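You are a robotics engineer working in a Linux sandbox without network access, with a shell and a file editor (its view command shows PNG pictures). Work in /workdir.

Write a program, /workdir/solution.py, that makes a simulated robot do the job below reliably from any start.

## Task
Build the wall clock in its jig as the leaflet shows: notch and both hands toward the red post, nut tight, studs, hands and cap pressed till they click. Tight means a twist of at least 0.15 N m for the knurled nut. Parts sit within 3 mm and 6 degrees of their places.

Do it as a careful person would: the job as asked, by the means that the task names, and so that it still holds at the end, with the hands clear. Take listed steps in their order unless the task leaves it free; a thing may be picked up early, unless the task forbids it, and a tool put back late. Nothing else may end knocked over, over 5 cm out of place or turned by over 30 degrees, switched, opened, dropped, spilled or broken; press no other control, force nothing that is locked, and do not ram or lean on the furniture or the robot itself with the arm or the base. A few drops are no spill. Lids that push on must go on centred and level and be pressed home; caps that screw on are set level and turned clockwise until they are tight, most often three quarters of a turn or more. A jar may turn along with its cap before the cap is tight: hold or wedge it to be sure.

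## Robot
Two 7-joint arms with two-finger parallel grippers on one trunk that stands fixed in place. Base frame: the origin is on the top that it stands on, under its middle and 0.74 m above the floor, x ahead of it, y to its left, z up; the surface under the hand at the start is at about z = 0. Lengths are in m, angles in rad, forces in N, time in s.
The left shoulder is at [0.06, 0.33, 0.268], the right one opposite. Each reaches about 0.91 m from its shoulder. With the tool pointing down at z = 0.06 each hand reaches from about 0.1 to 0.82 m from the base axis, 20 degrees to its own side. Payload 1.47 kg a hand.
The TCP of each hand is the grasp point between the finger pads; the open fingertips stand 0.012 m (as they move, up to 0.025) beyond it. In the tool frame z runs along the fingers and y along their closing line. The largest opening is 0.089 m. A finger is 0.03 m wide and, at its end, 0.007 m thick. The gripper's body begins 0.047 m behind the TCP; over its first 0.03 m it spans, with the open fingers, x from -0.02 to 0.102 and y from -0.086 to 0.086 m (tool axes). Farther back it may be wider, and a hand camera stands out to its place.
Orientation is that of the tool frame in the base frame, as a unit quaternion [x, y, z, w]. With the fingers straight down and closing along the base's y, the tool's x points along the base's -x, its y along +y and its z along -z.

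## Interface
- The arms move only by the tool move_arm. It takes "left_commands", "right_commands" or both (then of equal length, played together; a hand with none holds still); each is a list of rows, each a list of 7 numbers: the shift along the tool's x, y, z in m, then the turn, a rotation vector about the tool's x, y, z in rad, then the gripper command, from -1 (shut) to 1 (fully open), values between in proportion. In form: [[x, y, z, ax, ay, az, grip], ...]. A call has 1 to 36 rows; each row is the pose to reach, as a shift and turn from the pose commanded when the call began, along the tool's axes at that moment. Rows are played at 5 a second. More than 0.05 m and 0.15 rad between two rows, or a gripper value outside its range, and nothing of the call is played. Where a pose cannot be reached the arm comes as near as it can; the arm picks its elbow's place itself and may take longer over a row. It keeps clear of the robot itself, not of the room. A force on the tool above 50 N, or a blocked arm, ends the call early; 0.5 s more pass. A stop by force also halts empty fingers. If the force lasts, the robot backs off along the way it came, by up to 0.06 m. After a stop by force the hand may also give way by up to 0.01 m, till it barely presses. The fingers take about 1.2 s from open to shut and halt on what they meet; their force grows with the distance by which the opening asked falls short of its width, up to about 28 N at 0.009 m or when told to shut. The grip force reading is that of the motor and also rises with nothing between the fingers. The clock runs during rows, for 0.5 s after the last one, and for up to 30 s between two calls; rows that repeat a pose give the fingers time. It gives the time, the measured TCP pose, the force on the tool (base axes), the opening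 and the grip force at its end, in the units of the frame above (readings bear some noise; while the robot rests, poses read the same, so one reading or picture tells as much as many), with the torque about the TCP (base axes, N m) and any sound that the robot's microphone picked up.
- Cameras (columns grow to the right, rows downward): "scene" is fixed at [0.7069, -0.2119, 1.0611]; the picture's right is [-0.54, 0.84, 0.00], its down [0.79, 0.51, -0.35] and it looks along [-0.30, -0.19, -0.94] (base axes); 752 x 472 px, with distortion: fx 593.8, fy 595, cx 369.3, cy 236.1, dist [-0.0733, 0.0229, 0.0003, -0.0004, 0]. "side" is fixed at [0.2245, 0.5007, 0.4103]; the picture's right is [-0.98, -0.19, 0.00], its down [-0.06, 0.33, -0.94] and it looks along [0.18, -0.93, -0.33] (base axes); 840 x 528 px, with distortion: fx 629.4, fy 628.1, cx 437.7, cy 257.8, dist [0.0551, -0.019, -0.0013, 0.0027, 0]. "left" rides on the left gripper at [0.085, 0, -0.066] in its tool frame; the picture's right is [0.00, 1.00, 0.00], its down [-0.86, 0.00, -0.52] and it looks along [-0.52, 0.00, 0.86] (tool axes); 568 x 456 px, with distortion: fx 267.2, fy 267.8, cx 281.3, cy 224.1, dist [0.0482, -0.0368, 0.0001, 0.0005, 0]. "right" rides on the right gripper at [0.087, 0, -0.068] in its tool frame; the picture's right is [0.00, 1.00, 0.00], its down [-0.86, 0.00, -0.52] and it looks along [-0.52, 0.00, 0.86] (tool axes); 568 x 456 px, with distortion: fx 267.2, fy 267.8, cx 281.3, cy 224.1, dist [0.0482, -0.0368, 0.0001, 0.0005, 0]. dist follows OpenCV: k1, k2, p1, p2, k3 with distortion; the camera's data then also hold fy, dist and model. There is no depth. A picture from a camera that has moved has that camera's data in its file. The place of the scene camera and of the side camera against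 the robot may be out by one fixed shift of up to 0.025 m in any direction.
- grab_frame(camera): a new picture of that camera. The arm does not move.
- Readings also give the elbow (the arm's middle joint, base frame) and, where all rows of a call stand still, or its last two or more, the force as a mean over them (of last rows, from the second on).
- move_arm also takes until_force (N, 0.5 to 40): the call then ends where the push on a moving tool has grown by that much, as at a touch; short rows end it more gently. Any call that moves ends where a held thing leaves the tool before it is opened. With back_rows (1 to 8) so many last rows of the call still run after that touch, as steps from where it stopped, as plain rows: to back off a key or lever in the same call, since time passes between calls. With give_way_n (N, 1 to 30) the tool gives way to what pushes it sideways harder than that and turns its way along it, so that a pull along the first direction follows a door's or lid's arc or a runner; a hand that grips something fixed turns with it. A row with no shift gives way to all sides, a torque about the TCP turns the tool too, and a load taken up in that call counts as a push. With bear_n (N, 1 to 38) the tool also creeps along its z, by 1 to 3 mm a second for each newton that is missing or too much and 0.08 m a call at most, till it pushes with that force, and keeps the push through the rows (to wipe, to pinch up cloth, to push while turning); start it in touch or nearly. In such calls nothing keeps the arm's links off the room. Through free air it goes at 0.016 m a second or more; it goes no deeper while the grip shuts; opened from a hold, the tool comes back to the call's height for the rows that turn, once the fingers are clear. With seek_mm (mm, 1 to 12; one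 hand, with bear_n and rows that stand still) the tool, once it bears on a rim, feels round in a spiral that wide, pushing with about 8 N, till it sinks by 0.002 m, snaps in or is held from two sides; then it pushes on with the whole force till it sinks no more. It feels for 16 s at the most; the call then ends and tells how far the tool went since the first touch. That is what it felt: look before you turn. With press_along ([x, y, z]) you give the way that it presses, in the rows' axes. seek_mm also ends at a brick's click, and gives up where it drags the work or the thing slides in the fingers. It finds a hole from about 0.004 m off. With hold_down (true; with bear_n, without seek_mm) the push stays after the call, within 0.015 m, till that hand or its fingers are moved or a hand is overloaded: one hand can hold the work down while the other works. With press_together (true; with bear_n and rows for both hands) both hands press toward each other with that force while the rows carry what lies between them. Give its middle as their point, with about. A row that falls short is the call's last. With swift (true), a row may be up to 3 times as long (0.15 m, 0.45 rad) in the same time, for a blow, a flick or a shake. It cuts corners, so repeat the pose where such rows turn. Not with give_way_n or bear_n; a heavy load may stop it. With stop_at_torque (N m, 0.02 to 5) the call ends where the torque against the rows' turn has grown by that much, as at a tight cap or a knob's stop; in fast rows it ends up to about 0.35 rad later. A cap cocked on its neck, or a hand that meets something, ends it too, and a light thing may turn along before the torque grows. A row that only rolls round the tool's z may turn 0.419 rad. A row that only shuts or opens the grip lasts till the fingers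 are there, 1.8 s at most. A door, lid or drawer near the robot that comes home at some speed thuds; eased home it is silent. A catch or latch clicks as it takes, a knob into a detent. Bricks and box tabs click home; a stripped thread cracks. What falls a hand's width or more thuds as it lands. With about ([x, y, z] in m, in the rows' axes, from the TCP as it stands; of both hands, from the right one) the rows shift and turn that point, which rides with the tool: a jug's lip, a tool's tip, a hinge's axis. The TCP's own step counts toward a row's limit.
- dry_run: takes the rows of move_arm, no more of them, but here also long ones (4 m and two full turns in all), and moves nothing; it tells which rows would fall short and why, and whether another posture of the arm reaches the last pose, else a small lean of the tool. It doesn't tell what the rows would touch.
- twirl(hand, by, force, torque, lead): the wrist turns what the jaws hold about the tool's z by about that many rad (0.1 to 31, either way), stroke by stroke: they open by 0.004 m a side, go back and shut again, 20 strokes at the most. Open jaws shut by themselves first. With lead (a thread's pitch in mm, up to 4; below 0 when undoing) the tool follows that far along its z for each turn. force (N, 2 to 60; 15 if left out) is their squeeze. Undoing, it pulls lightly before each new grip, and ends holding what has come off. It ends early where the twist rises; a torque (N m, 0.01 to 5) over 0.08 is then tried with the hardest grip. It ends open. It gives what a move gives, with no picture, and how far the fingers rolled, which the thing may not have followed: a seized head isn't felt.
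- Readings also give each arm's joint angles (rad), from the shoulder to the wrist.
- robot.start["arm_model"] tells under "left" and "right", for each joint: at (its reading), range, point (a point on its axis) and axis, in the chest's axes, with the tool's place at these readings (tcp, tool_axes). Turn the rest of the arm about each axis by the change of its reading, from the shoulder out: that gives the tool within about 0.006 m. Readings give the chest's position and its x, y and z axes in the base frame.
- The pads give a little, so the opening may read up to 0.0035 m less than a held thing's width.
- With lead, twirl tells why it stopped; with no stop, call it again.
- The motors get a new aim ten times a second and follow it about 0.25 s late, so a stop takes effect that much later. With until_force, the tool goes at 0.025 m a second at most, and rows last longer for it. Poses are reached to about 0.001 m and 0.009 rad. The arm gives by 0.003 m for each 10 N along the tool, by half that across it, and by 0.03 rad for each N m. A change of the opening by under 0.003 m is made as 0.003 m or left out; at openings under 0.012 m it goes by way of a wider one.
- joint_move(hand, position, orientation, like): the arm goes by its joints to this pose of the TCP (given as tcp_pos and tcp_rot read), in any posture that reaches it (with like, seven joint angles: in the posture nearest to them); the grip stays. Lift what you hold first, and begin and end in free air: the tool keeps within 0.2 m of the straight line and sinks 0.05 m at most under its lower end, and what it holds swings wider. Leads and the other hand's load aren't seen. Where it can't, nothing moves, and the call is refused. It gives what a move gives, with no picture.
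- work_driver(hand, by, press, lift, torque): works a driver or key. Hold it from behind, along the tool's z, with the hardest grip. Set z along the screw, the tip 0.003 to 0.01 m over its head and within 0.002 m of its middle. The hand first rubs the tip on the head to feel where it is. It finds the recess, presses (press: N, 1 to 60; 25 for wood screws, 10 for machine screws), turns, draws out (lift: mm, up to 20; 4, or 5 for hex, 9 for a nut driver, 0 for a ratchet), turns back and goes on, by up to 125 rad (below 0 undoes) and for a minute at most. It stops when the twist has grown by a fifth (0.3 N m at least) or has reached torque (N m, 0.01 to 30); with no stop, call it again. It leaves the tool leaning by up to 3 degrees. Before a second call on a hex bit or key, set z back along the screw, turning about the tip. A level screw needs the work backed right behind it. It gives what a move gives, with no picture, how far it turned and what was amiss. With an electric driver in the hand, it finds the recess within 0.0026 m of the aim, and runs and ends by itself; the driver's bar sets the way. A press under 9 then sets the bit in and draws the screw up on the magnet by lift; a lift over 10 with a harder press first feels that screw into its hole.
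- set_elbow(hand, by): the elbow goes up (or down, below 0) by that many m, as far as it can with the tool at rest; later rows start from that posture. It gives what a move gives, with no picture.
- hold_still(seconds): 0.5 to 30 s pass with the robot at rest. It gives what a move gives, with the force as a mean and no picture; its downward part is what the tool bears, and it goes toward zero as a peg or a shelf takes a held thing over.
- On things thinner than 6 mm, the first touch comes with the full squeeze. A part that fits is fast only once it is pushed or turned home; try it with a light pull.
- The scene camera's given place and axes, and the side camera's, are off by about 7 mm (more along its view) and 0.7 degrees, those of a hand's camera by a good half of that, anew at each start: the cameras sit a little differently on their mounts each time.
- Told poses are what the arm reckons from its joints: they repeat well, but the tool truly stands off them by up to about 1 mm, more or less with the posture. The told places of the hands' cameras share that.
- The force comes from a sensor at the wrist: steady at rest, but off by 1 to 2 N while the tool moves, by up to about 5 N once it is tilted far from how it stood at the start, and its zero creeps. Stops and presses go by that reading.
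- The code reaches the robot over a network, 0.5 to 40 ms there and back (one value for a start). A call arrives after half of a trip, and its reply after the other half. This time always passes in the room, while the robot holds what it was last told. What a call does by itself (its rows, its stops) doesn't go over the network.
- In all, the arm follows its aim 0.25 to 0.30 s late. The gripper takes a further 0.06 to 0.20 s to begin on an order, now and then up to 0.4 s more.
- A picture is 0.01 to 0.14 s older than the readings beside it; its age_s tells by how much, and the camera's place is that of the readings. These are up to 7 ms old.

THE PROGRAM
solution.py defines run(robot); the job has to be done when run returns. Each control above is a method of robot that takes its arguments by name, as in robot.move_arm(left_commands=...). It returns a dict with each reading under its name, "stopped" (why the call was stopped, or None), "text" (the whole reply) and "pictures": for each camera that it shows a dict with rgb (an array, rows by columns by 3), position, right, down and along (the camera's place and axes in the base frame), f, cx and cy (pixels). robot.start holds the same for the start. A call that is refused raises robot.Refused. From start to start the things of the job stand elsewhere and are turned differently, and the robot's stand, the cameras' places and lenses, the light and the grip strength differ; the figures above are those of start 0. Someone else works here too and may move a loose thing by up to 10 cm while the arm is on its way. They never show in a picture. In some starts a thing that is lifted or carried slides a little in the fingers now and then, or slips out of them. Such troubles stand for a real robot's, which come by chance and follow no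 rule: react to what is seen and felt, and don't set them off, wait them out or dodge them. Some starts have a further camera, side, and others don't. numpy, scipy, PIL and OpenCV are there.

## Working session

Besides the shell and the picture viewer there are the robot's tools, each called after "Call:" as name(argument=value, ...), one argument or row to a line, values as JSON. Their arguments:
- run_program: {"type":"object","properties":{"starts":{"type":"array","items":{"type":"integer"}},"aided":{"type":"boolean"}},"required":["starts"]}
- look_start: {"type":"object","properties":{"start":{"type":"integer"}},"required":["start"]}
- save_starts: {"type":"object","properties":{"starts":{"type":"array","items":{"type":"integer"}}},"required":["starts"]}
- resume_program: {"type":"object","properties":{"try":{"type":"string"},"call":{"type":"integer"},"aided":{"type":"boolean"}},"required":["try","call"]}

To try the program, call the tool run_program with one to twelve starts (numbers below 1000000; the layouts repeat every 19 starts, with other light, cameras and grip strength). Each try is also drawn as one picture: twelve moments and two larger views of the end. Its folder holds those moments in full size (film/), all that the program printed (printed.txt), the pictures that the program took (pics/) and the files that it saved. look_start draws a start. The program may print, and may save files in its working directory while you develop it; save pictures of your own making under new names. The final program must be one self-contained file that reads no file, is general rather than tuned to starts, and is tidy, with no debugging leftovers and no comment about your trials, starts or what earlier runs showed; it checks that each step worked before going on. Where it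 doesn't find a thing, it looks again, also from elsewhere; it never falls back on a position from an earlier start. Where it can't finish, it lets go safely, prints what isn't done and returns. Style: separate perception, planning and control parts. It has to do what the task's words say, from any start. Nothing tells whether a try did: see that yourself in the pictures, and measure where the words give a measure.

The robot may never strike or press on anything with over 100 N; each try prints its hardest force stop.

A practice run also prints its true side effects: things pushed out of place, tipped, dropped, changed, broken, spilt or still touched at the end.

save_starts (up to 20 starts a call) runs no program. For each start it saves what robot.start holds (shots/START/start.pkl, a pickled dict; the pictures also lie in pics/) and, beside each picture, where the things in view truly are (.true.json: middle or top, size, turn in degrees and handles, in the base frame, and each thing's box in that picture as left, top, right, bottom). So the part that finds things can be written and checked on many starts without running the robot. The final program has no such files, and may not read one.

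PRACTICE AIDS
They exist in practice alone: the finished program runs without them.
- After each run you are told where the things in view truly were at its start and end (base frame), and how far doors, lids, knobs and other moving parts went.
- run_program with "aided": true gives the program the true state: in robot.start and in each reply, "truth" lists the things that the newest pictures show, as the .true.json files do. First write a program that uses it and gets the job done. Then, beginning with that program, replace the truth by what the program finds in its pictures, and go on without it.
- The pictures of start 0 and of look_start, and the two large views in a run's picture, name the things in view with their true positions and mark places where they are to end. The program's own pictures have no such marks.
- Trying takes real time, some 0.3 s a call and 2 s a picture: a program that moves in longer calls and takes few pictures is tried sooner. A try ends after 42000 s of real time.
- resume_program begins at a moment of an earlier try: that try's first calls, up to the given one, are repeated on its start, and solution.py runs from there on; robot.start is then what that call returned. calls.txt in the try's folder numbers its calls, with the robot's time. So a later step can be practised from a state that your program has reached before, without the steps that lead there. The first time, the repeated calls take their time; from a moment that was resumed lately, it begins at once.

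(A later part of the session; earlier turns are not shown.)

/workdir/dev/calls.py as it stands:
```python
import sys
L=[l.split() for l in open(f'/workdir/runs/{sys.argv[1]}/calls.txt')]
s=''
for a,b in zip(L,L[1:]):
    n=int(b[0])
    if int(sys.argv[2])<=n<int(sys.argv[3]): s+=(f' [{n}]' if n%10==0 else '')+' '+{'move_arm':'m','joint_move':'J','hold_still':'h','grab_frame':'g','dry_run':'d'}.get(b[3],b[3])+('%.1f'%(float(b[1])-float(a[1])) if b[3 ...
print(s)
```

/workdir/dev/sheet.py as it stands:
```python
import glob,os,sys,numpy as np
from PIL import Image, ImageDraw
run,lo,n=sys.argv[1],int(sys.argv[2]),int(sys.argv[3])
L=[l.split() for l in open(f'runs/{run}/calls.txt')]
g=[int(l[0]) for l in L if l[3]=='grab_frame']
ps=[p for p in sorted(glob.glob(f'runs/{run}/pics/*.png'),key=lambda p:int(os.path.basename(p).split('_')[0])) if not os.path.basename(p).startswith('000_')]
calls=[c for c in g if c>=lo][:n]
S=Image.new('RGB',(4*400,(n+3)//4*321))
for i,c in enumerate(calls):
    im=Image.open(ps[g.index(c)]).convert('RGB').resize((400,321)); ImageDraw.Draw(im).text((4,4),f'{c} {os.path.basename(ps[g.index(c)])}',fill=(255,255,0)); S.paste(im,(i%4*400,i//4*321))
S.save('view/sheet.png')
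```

View /workdir/view/sheet.png

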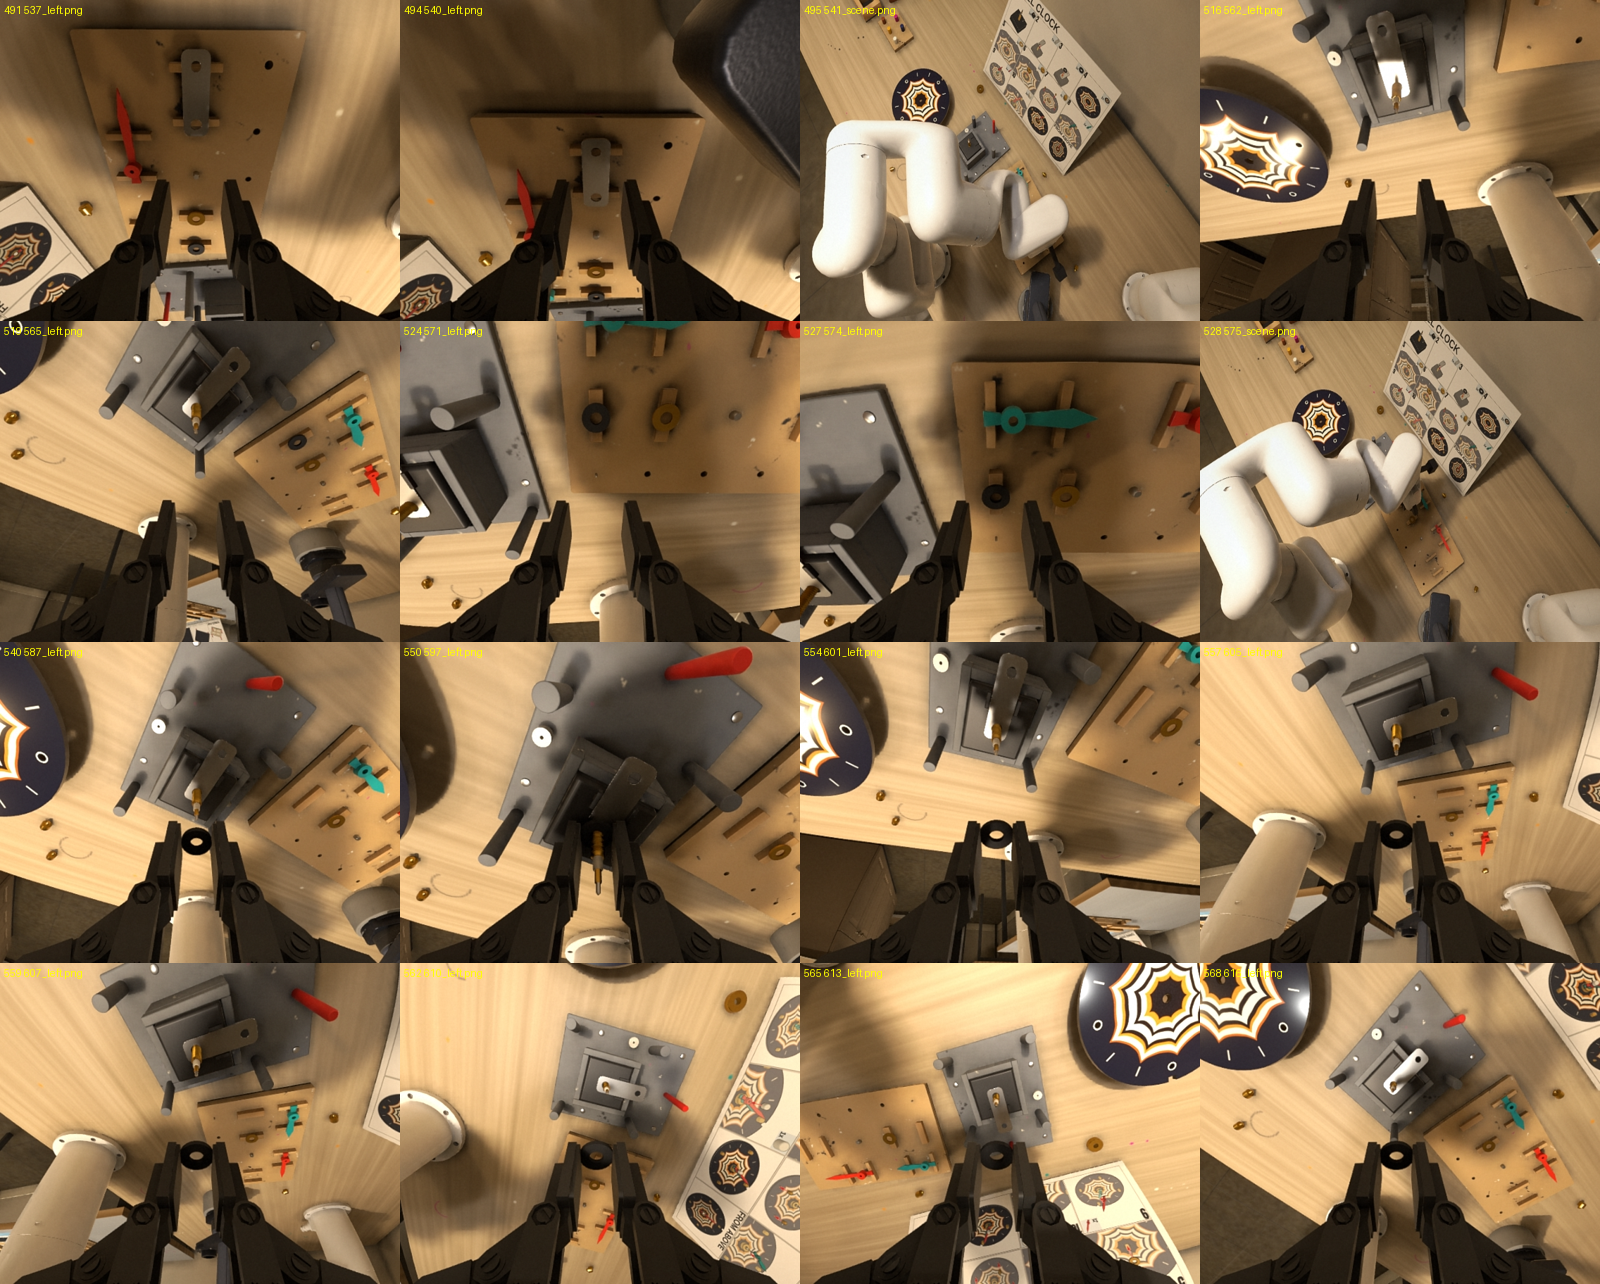

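```bash
cd /workdir && python3 dev/calls.py 087_start336 60 280; grep -n "def shows_rubber" -A18 src/24_search.py; cat dev/frompng.py; grep -n "def find_items" -B45 -A40 src/24_search.py
```

```text
 [60] J2.7 J0.9 h g m2.8 J1.4 J0.9 d h g [70] m2.2 h g m1.2 m1.2 m2.9 m0.8 m1.4 h m0.7 [80] m1.9 m1.5 m0.8 m1.2 m1.5 J3.9 h g J6.7 h [90] g m7.9 J4.2 d h g m3.0 h g m1.3 [100] m2.7 m0.7 m1.4 h m0.9 m1.2 m0.9 J3.4 d m1.8 [110] m2.7 m1.2 m0.9 J1.1 J1.6 J0.9 h g J2.1 h [120] g m4.9 J1.5 d h g m2.9 h g m1.2 [130] m1.1 m2.8 m0.7 m1.4 h m0.8 m1.1 m1.0 J4.3 J1.1 [140] d m2.1 m2.9 m1.2 m0.9 J2.2 J2.0 J2.2 J2.0 J1.8 [150] h g J2.0 h g m7.1 J1.4 d h g [160] m2.9 h g m1.3 m1.1 m2.7 m0.7 m1.4 h m0.8 [170] m1.1 m1.0 J3.4 d m1.8 m2.5 m0.9 m1.0 J1.2 J2.1 [180] J2.2 J0.9 h g J1.9 J0.9 h g m3.9 J1.7 [190] J1.0 d h g m2.2 h g m1.2 m1.1 m1.2 [200] m1.1 m2.9 m0.7 m1.2 h m0.8 m1.1 m0.8 J2.5 J2.1 [210] d m1.8 m2.8 m1.7 m1.0 J1.7 J0.9 h g J2.8 [220] J0.9 h g m2.9 J1.3 J0.9 d h g m2.1 [230] h g m1.2 m1.5 m1.0 m1.0 m1.3 J1.8 h g [240] J2.1 J0.9 h g h g J3.6 h g J5.9 [250] h g J6.6 h g J3.1 h g J2.4 J0.9 [260] h g h g J1.1 J3.4 h g J2.1 h [270] g J1.8 h g J2.7 h g J1.7 h g
342:def shows_rubber(view, pose):
343-    """Whether the rubber washer lies at this pose: its edges show there, and it is far darker than the rest."""
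344-    pose, support = fit_outline([view], part_outline(RUBBER), pose, (), (0.002, 0.001, 0.002, 0.03, 0.1, 1e-6), 4, margin=0.0)
345-    shade = np.median(sample(view.image, view.project(place(pose, ring(0.0075, RUBBER.height)))))
346-    log('rubber', support, shade / np.median(view.image))  #DBG
347-    return support > 0.3 and shade < 0.45 * np.median(view.image)
348-
349-
350-def find_items(views, grid, solids, wanted, known):
351-    """Those of the wanted bodies that the views show on the surface of the grid, apart from the known items.
352-
353-    Clear finds are taken as they come, doubtful ones afterwards and the best of them first."""
354-    wanted, found, candidates = list(wanted), [], []
355-
356-    def enter(item, mismatch, limit):
357-        others = solids + [other.ball for other in known + found]
358-        if mismatch < limit and item.body in wanted and distance_to(others, item.centre) > 0:
359-            log('found', item.body.name, mm(item.centre), item.axis, mismatch)  #DBG
360-            found.append(item)
from off import *
import json, cv2
def loader(devrun, pngrun):
    ex=next(d for d in (pickle.load(open(f,'rb')) for f in sorted(glob.glob(devrun+'/0*.pkl'))[::-1]) if d['tool'] is not None)
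    cam=inverse(ex['tool'])@View(ex['pic']).told
    def load(n,w=0.03):
        f=[f for f in glob.glob(pngrun+'/pics/%03d_*.png'%n) if 'scene' not in f][0]
        pic=json.load(open(f[:-4]+'.json')); pic['rgb']=cv2.imread(f)[:,:,::-1]
        return View(pic,ex['mount'],View(pic).told@inverse(cam),w)
    return load
305-        guesses += [trial @ flat_pose(2 * part.middle[0], 0, np.pi) for trial in guesses]
306-    fits = [best_fit(views, part_outline(part, trial[2, 2] < 0), [trial], spreads, solids) for trial in guesses]
307-    in_sight = [np.mean([view.sees(place(pose, part.corners), solids) for view in views]) for pose, _ in fits]
308-    fits = [(pose, support * min(share / 0.65, 1)) for (pose, support), share in zip(fits, in_sight)]
309-    fits.append((shape, (0.9 if on_its_rim(shape) else 0.7) - mismatch))
310-    log('fits', np.round([fit[1] for fit in fits], 2))  #DBG
311-    return max(fits, key=lambda fit: fit[1])
312-
313-
314-def locate_seated(views, seat, solids, part):
315-    """The pose of a part on the shaft, where it may be turned or hang cocked, and the share of its edges found."""
316-    spreads = (0.001, 0.001, 0.002, 0.1 if part is HANGER else 1e-6, *((0.05, 0.08) if part.blade else (1e-6, 1e-6)))
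317-
318-    def best(turns, lifts):
319-        guesses = [seat @ flat_pose(0, 0, turn, lift) @ make_pose(turn=45 * lift * bool(part.blade) * Y) for turn in turns for lift in lifts]
320-        return max((fit_outline(views, part_outline(part), guess, solids, spreads, 4) for guess in guesses), key=lambda fit: fit[1])
321-
322-    straight = best([0.0], (0.0, 0.002) if part in (HOUR, MINUTE) else [0.0])
323-    if straight[1] > (0.8 if part is HANGER else 0.55):
324-        return straight
325-    other = best(np.arange(45) * np.pi / 22.5 if part.blade else [0.0], (0.0, 0.004, 0.008, 0.012))
326-    return other if other[1] > max(straight[1], 0.55) else straight
327-
328-
329-def locate_blade(view, guess, part):
330-    """How far a clock hand under the fingers is turned from the guess, and how well its colour then fills its blade."""
331-    xs, ys = np.meshgrid(np.arange(-0.016, 0.075, 0.001), np.linspace(-0.008, 0.008, 33))
332-    margins = part.margin(xs, ys)
333-    near = (margins < 0.002) & (np.hypot(xs, ys) > part.radius + 0.002)
334-    points, signs = np.c_[xs[near], ys[near], np.full(near.sum(), 0.0018)], -np.sign(margins[near])
335-    cue, poses = hand_cue(part, view.image), [guess @ flat_pose(0, 0, turn) for turn in np.radians(np.arange(360))]
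336-    covers = [sample(cue, view.project(place(pose, points))) @ signs / np.sum(signs > 0) for pose in poses]
337-    spreads = (0.002, 0.0005, 0.001, 0.01, 0.03, 0.03)
338-    pose = fit_outline([view], part_outline(part), poses[np.argmax(covers)], (), spreads, 3, margin=0.0)[0]
339-    return yaw_of(inverse(guess) @ pose), max(covers)
340-
341-
342-def shows_rubber(view, pose):
343-    """Whether the rubber washer lies at this pose: its edges show there, and it is far darker than the rest."""
344-    pose, support = fit_outline([view], part_outline(RUBBER), pose, (), (0.002, 0.001, 0.002, 0.03, 0.1, 1e-6), 4, margin=0.0)
345-    shade = np.median(sample(view.image, view.project(place(pose, ring(0.0075, RUBBER.height)))))
346-    log('rubber', support, shade / np.median(view.image))  #DBG
347-    return support > 0.3 and shade < 0.45 * np.median(view.image)
348-
349-
350:def find_items(views, grid, solids, wanted, known):
351-    """Those of the wanted bodies that the views show on the surface of the grid, apart from the known items.
352-
353-    Clear finds are taken as they come, doubtful ones afterwards and the best of them first."""
354-    wanted, found, candidates = list(wanted), [], []
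355-
356-    def enter(item, mismatch, limit):
357-        others = solids + [other.ball for other in known + found]
358-        if mismatch < limit and item.body in wanted and distance_to(others, item.centre) > 0:
359-            log('found', item.body.name, mm(item.centre), item.axis, mismatch)  #DBG
360-            found.append(item)
361-            wanted.remove(item.body)
362-
363-    for cue, height, bodies in ((brass_cue, 0.006, (STUD_BODY, NUT_BODY)), (cap_cue, CAP.height, (CAP_BODY,))):
364-        if set(bodies).isdisjoint(wanted):
365-            continue
366-        for index in peaks(cue_map(views, grid + height * Z, cue, solids), 0.06)[:18]:
367-            spot = grid[index] + height * Z
368-            if set(bodies).isdisjoint(wanted) or distance_to([item.ball for item in known + found], spot) < 0.004:
369-                continue
370-            nearest = sorted((view for view in views if view.sees(spot[None], solids, 0.006, 0.002)[0]),
371-                             key=lambda view: np.linalg.norm(view.eye - spot))[:3]
372-            fits = [(*locate_body(nearest, body, spot, spot[2] - height, solids), body) for body in bodies]
373-            pose, mismatch, body = min(fits, key=lambda fit: fit[1])
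374-            candidates.append((Item(body, pose), mismatch))
375-            enter(*candidates[-1], MISMATCH_LIMIT / 2)
376-    for item, mismatch in sorted(candidates, key=lambda candidate: candidate[1]):
377-        enter(item, mismatch, MISMATCH_LIMIT)
378-    return found
379-
380-
```

```bash
cd /workdir && python3 dev/sheet.py 087_start336 218 12; sed -n 135,190p src/22_silhouettes.py; grep -n "def cap_cue" -B2 -A42 src/24_search.py | sed -n 1,70p
```

```text
    return sum(signs)


def locate_cap(views, centre, level, solids):
    """The cap may stand on either end or lie on its side. A poor fit that has drifted is begun anew where it ended."""
    for _ in range(3):
        pose, mismatch = fit_cap(views, flat_pose(*centre[:2], 0, level), solids)
        _LOG['standing'] = mismatch  #DBG
        if mismatch > 0.06 and len(views) > 1:
            middle = place(pose, CAP_BODY.middle) * (1, 1, 0) + (level + CAP.radius) * Z
            fits = [fit_cap(views, axis_pose(CAP_BODY, middle, heading(turn)), solids) for turn in np.arange(10) * np.pi / 10]
            _LOG['lying'] = min(fit[1] for fit in fits)  #DBG
            pose, mismatch = min([(pose, mismatch)] + [(pose, mismatch + 0.012) for pose, mismatch in fits], key=lambda fit: fit[1])
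        start, centre = centre, place(pose, CAP_BODY.middle)
        if mismatch < 0.06 or np.linalg.norm((centre - start)[:2]) < 0.003:
            break
    return axis_pose(CAP_BODY, centre, pose[:3, 2] * (-1 if hole_sign(views, pose) < 0 else 1)), mismatch


def locate_body(views, body, centre, level, solids, before=None):
    """The pose of a loose part near a point on a level, and the mismatch. `before` is its last known pose."""
    if body is CAP_BODY:
        return locate_cap(views, centre, level, solids)
    pose, _ = next(rest_poses(body, centre, level))
    for attempt in range(3):
        patches = [Patch(view, body, place(pose, body.middle), solids) for view in views]
        patches = [patch for patch in patches if patch.usable]
        if not patches:
            return pose, 1.0
        if attempt < 2:
            pose, _ = fit_body(patches, body, pose, (0.004, 0.004, 0.003 if len(patches) > 1 else 1e-4, 0.01, 0.01), (4, 3, 2))
    _LOG['patches'] = patches  #DBG
    centre = place(pose, body.middle)

    def best(guesses):
        rough = sorted(((*fit_body(patches, body, *guess, (3.0, 2.0)), guess[1]) for guess in guesses), key=lambda fit: fit[1])
        return min((fit_body(patches, body, pose, freedom) for pose, _, freedom in rough[:3]), key=lambda fit: fit[1])

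    pose, mismatch = best(rest_poses(body, centre, level))
    if body is STUD_BODY and len(patches) > 1:
        propped = best(rest_poses(body, centre, level, propped=True))
        _LOG['propped'] = (mismatch, propped[1])  #DBG
        if propped[1] < 0.82 * mismatch:
            pose, mismatch = propped
    if (mismatch > 0.06 or body is NUT_BODY) and len(patches) > 1:
        slants = (1.2, 0.0) if body is NUT_BODY else (-0.5, 0.5)
        leaning = [axis_pose(body, centre, heading(turn) + slant * Z) for turn in np.arange(8) * np.pi / 4 for slant in slants]
        leaning = [shifted(pose, (level - body.underside(pose)) * Z) for pose in leaning]
        leaning += [] if before is None else [before]
        askew = best((pose, (0.004, 0.004, 0.004, 0.4, 0.4)) for pose in leaning)
        _LOG['askew'] = askew  #DBG
        if askew[1] < 0.6 * mismatch - 0.005:
            return askew
    return pose, mismatch


155-
156-
157:def cap_cue(colours, seen, cell):
158-    """How much whiter a disc of the cap's size is than anything round it."""
159-    cue = np.log(colours[..., 2] + 10)
160-    radius = np.hypot(*np.mgrid[-6:7, -6:7]) * cell
161-    inside = cv2.erode(cue, (radius < 0.0035).astype(np.uint8))
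162-    around = cv2.dilate(np.where(seen, cv2.blur(cue, (3, 3)), 0), (np.abs(radius - 0.011) < 0.0012).astype(np.uint8))
163-    return cv2.dilate(np.clip(inside - around, -0.05, 0.3), np.ones((2, 2), np.uint8))
164-
165-
166-def hand_cue(part, colours):
167-    """How much colours are like that of a clock hand."""
168-    redness = np.log((colours[..., 0] + 10) / (colours[..., 1] + 10))
169-    return np.clip(-redness / 0.4 - 0.3 if part is HOUR else redness / 0.35 - 1.7, 0, 1)
170-
171-
172-def part_cue(part, colours, seen, cell):
173-    """How much a spot stands out from the surface round it in the way that a flat part does."""
174-    filled = np.where(seen[..., None], colours, np.median(colours[seen], 0) if seen.any() else 0)
175-    ground = cv2.medianBlur(filled.astype(np.uint8), round(0.05 / cell) | 1)
176-    red, green, blue = np.moveaxis(np.log((colours + 10) / (ground + 10.0)), -1, 0)
177-    odd = np.max([np.hypot(red - green, blue - green) / 0.25 - 0.3, green / 0.3 - 0.6, -green / 0.5 - 1.6], 0)
178-    redness = np.log((colours[..., 0] + 10) / (colours[..., 1] + 10))
179-    own = {HANGER: (0.45 - np.abs(redness)) / 0.15, RUBBER: -green / 0.5 - 0.5,
180-           BRASS: (yellowness(colours) - 0.3) / 0.15}.get(part, hand_cue(part, colours))
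181-    return np.clip(np.minimum(odd, own), 0, 1)
182-
183-
184-def outline_cue(part, turns, colours, seen, cell):
185-    """For each turn of a flat part, how well the edges round a spot run along its outline, give or take two cells."""
186-    down, across = np.gradient(np.log(colours + 25), axis=(0, 1))
187-    grain = ((down + 1j * across) ** 2).sum(-1)  # squared, so that it is the same whichever side is the brighter one
188-    grain *= ndimage.binary_erosion(seen) / (np.abs(grain) + 0.004)
189-    points, directions = part_outline(part).seen_from(Z)
190-    points, normals = (points - part.middle) @ (1, 1j, 0) / cell, directions @ (1j, -1, 0)
191-    reach, scores = int(np.abs(points).max()) + 1, []
192-    for turn in np.exp(1j * turns):
193-        kernel, cells = np.zeros((2 * reach + 1,) * 2, complex), np.round(points * turn) + reach * (1 + 1j)
194-        np.add.at(kernel, (cells.real.astype(int), cells.imag.astype(int)), (normals * turn) ** 2 / len(points))
195-        score = cv2.filter2D(grain.real, -1, kernel.real.copy()) + cv2.filter2D(grain.imag, -1, kernel.imag.copy())
196-        scores.append(cv2.GaussianBlur(cv2.dilate(score, np.ones((5, 5), np.uint8)), (0, 0), 1))
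197-    return np.array(scores)
198-
199-
```

View /workdir/view/sheet.png

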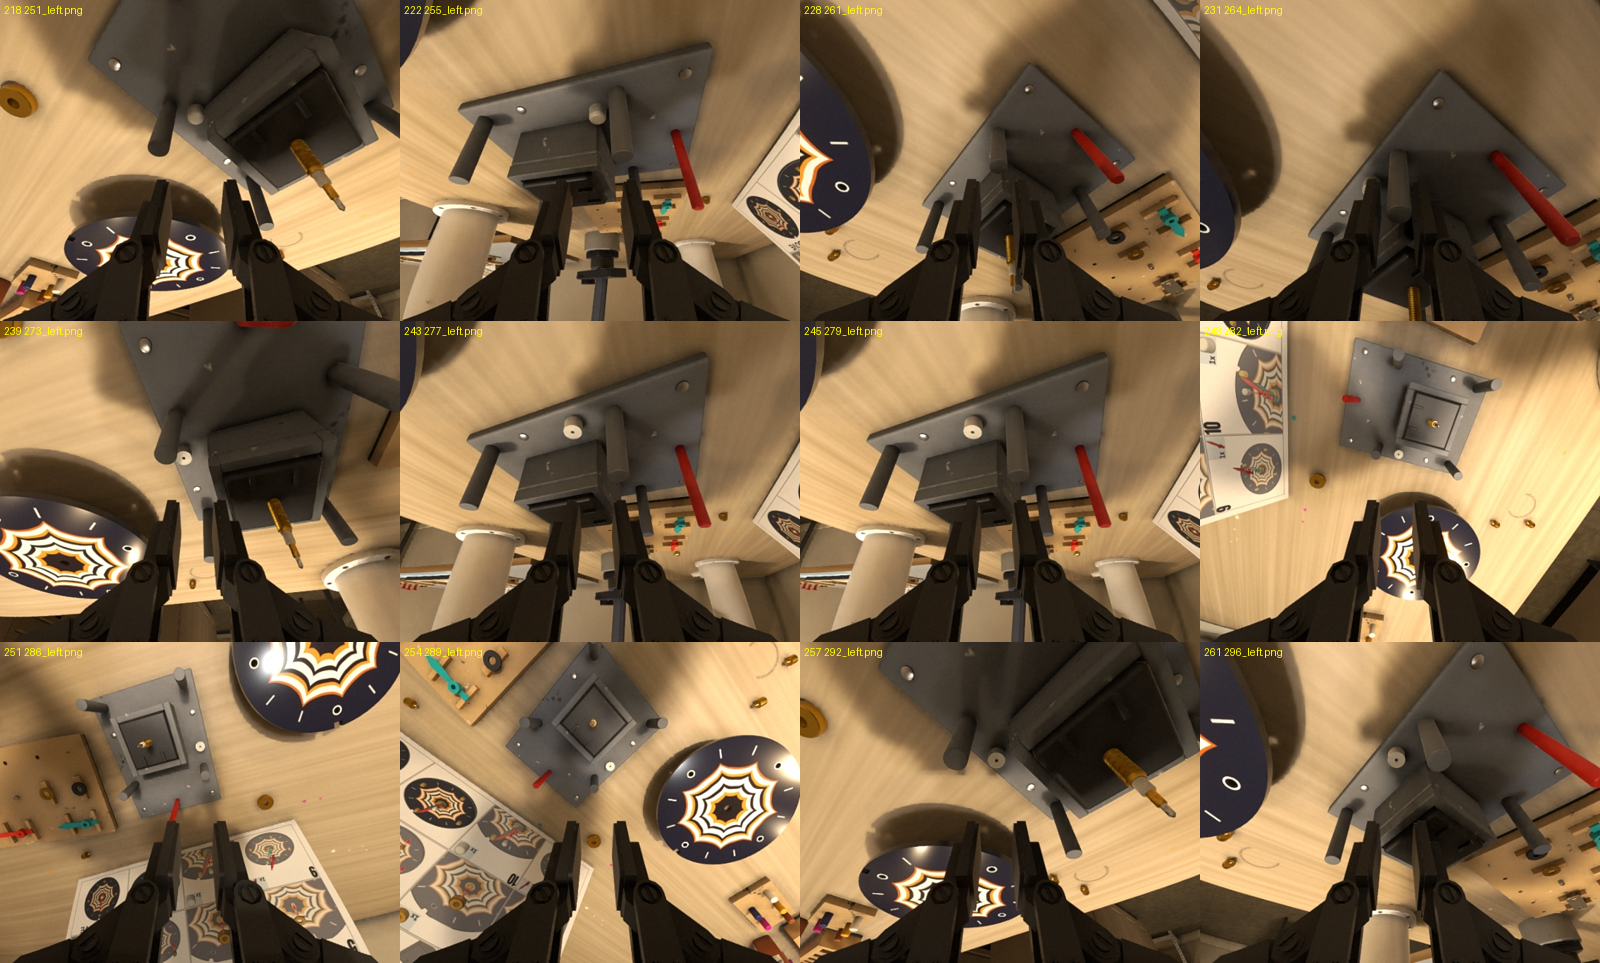

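```bash
cd /workdir; wc -l src/*.py solution.py
```

```text
   174 src/00_head.py
   225 src/10_models.py
   344 src/20_perception.py
   204 src/22_silhouettes.py
   380 src/24_search.py
   226 src/30_planning.py
   204 src/32_bench.py
   353 src/34_grasps.py
   191 src/40_control.py
   329 src/45_rig.py
   300 src/47_scout.py
   687 src/50_job.py
    45 src/60_debug.py
  3577 solution.py
  7239 total
```

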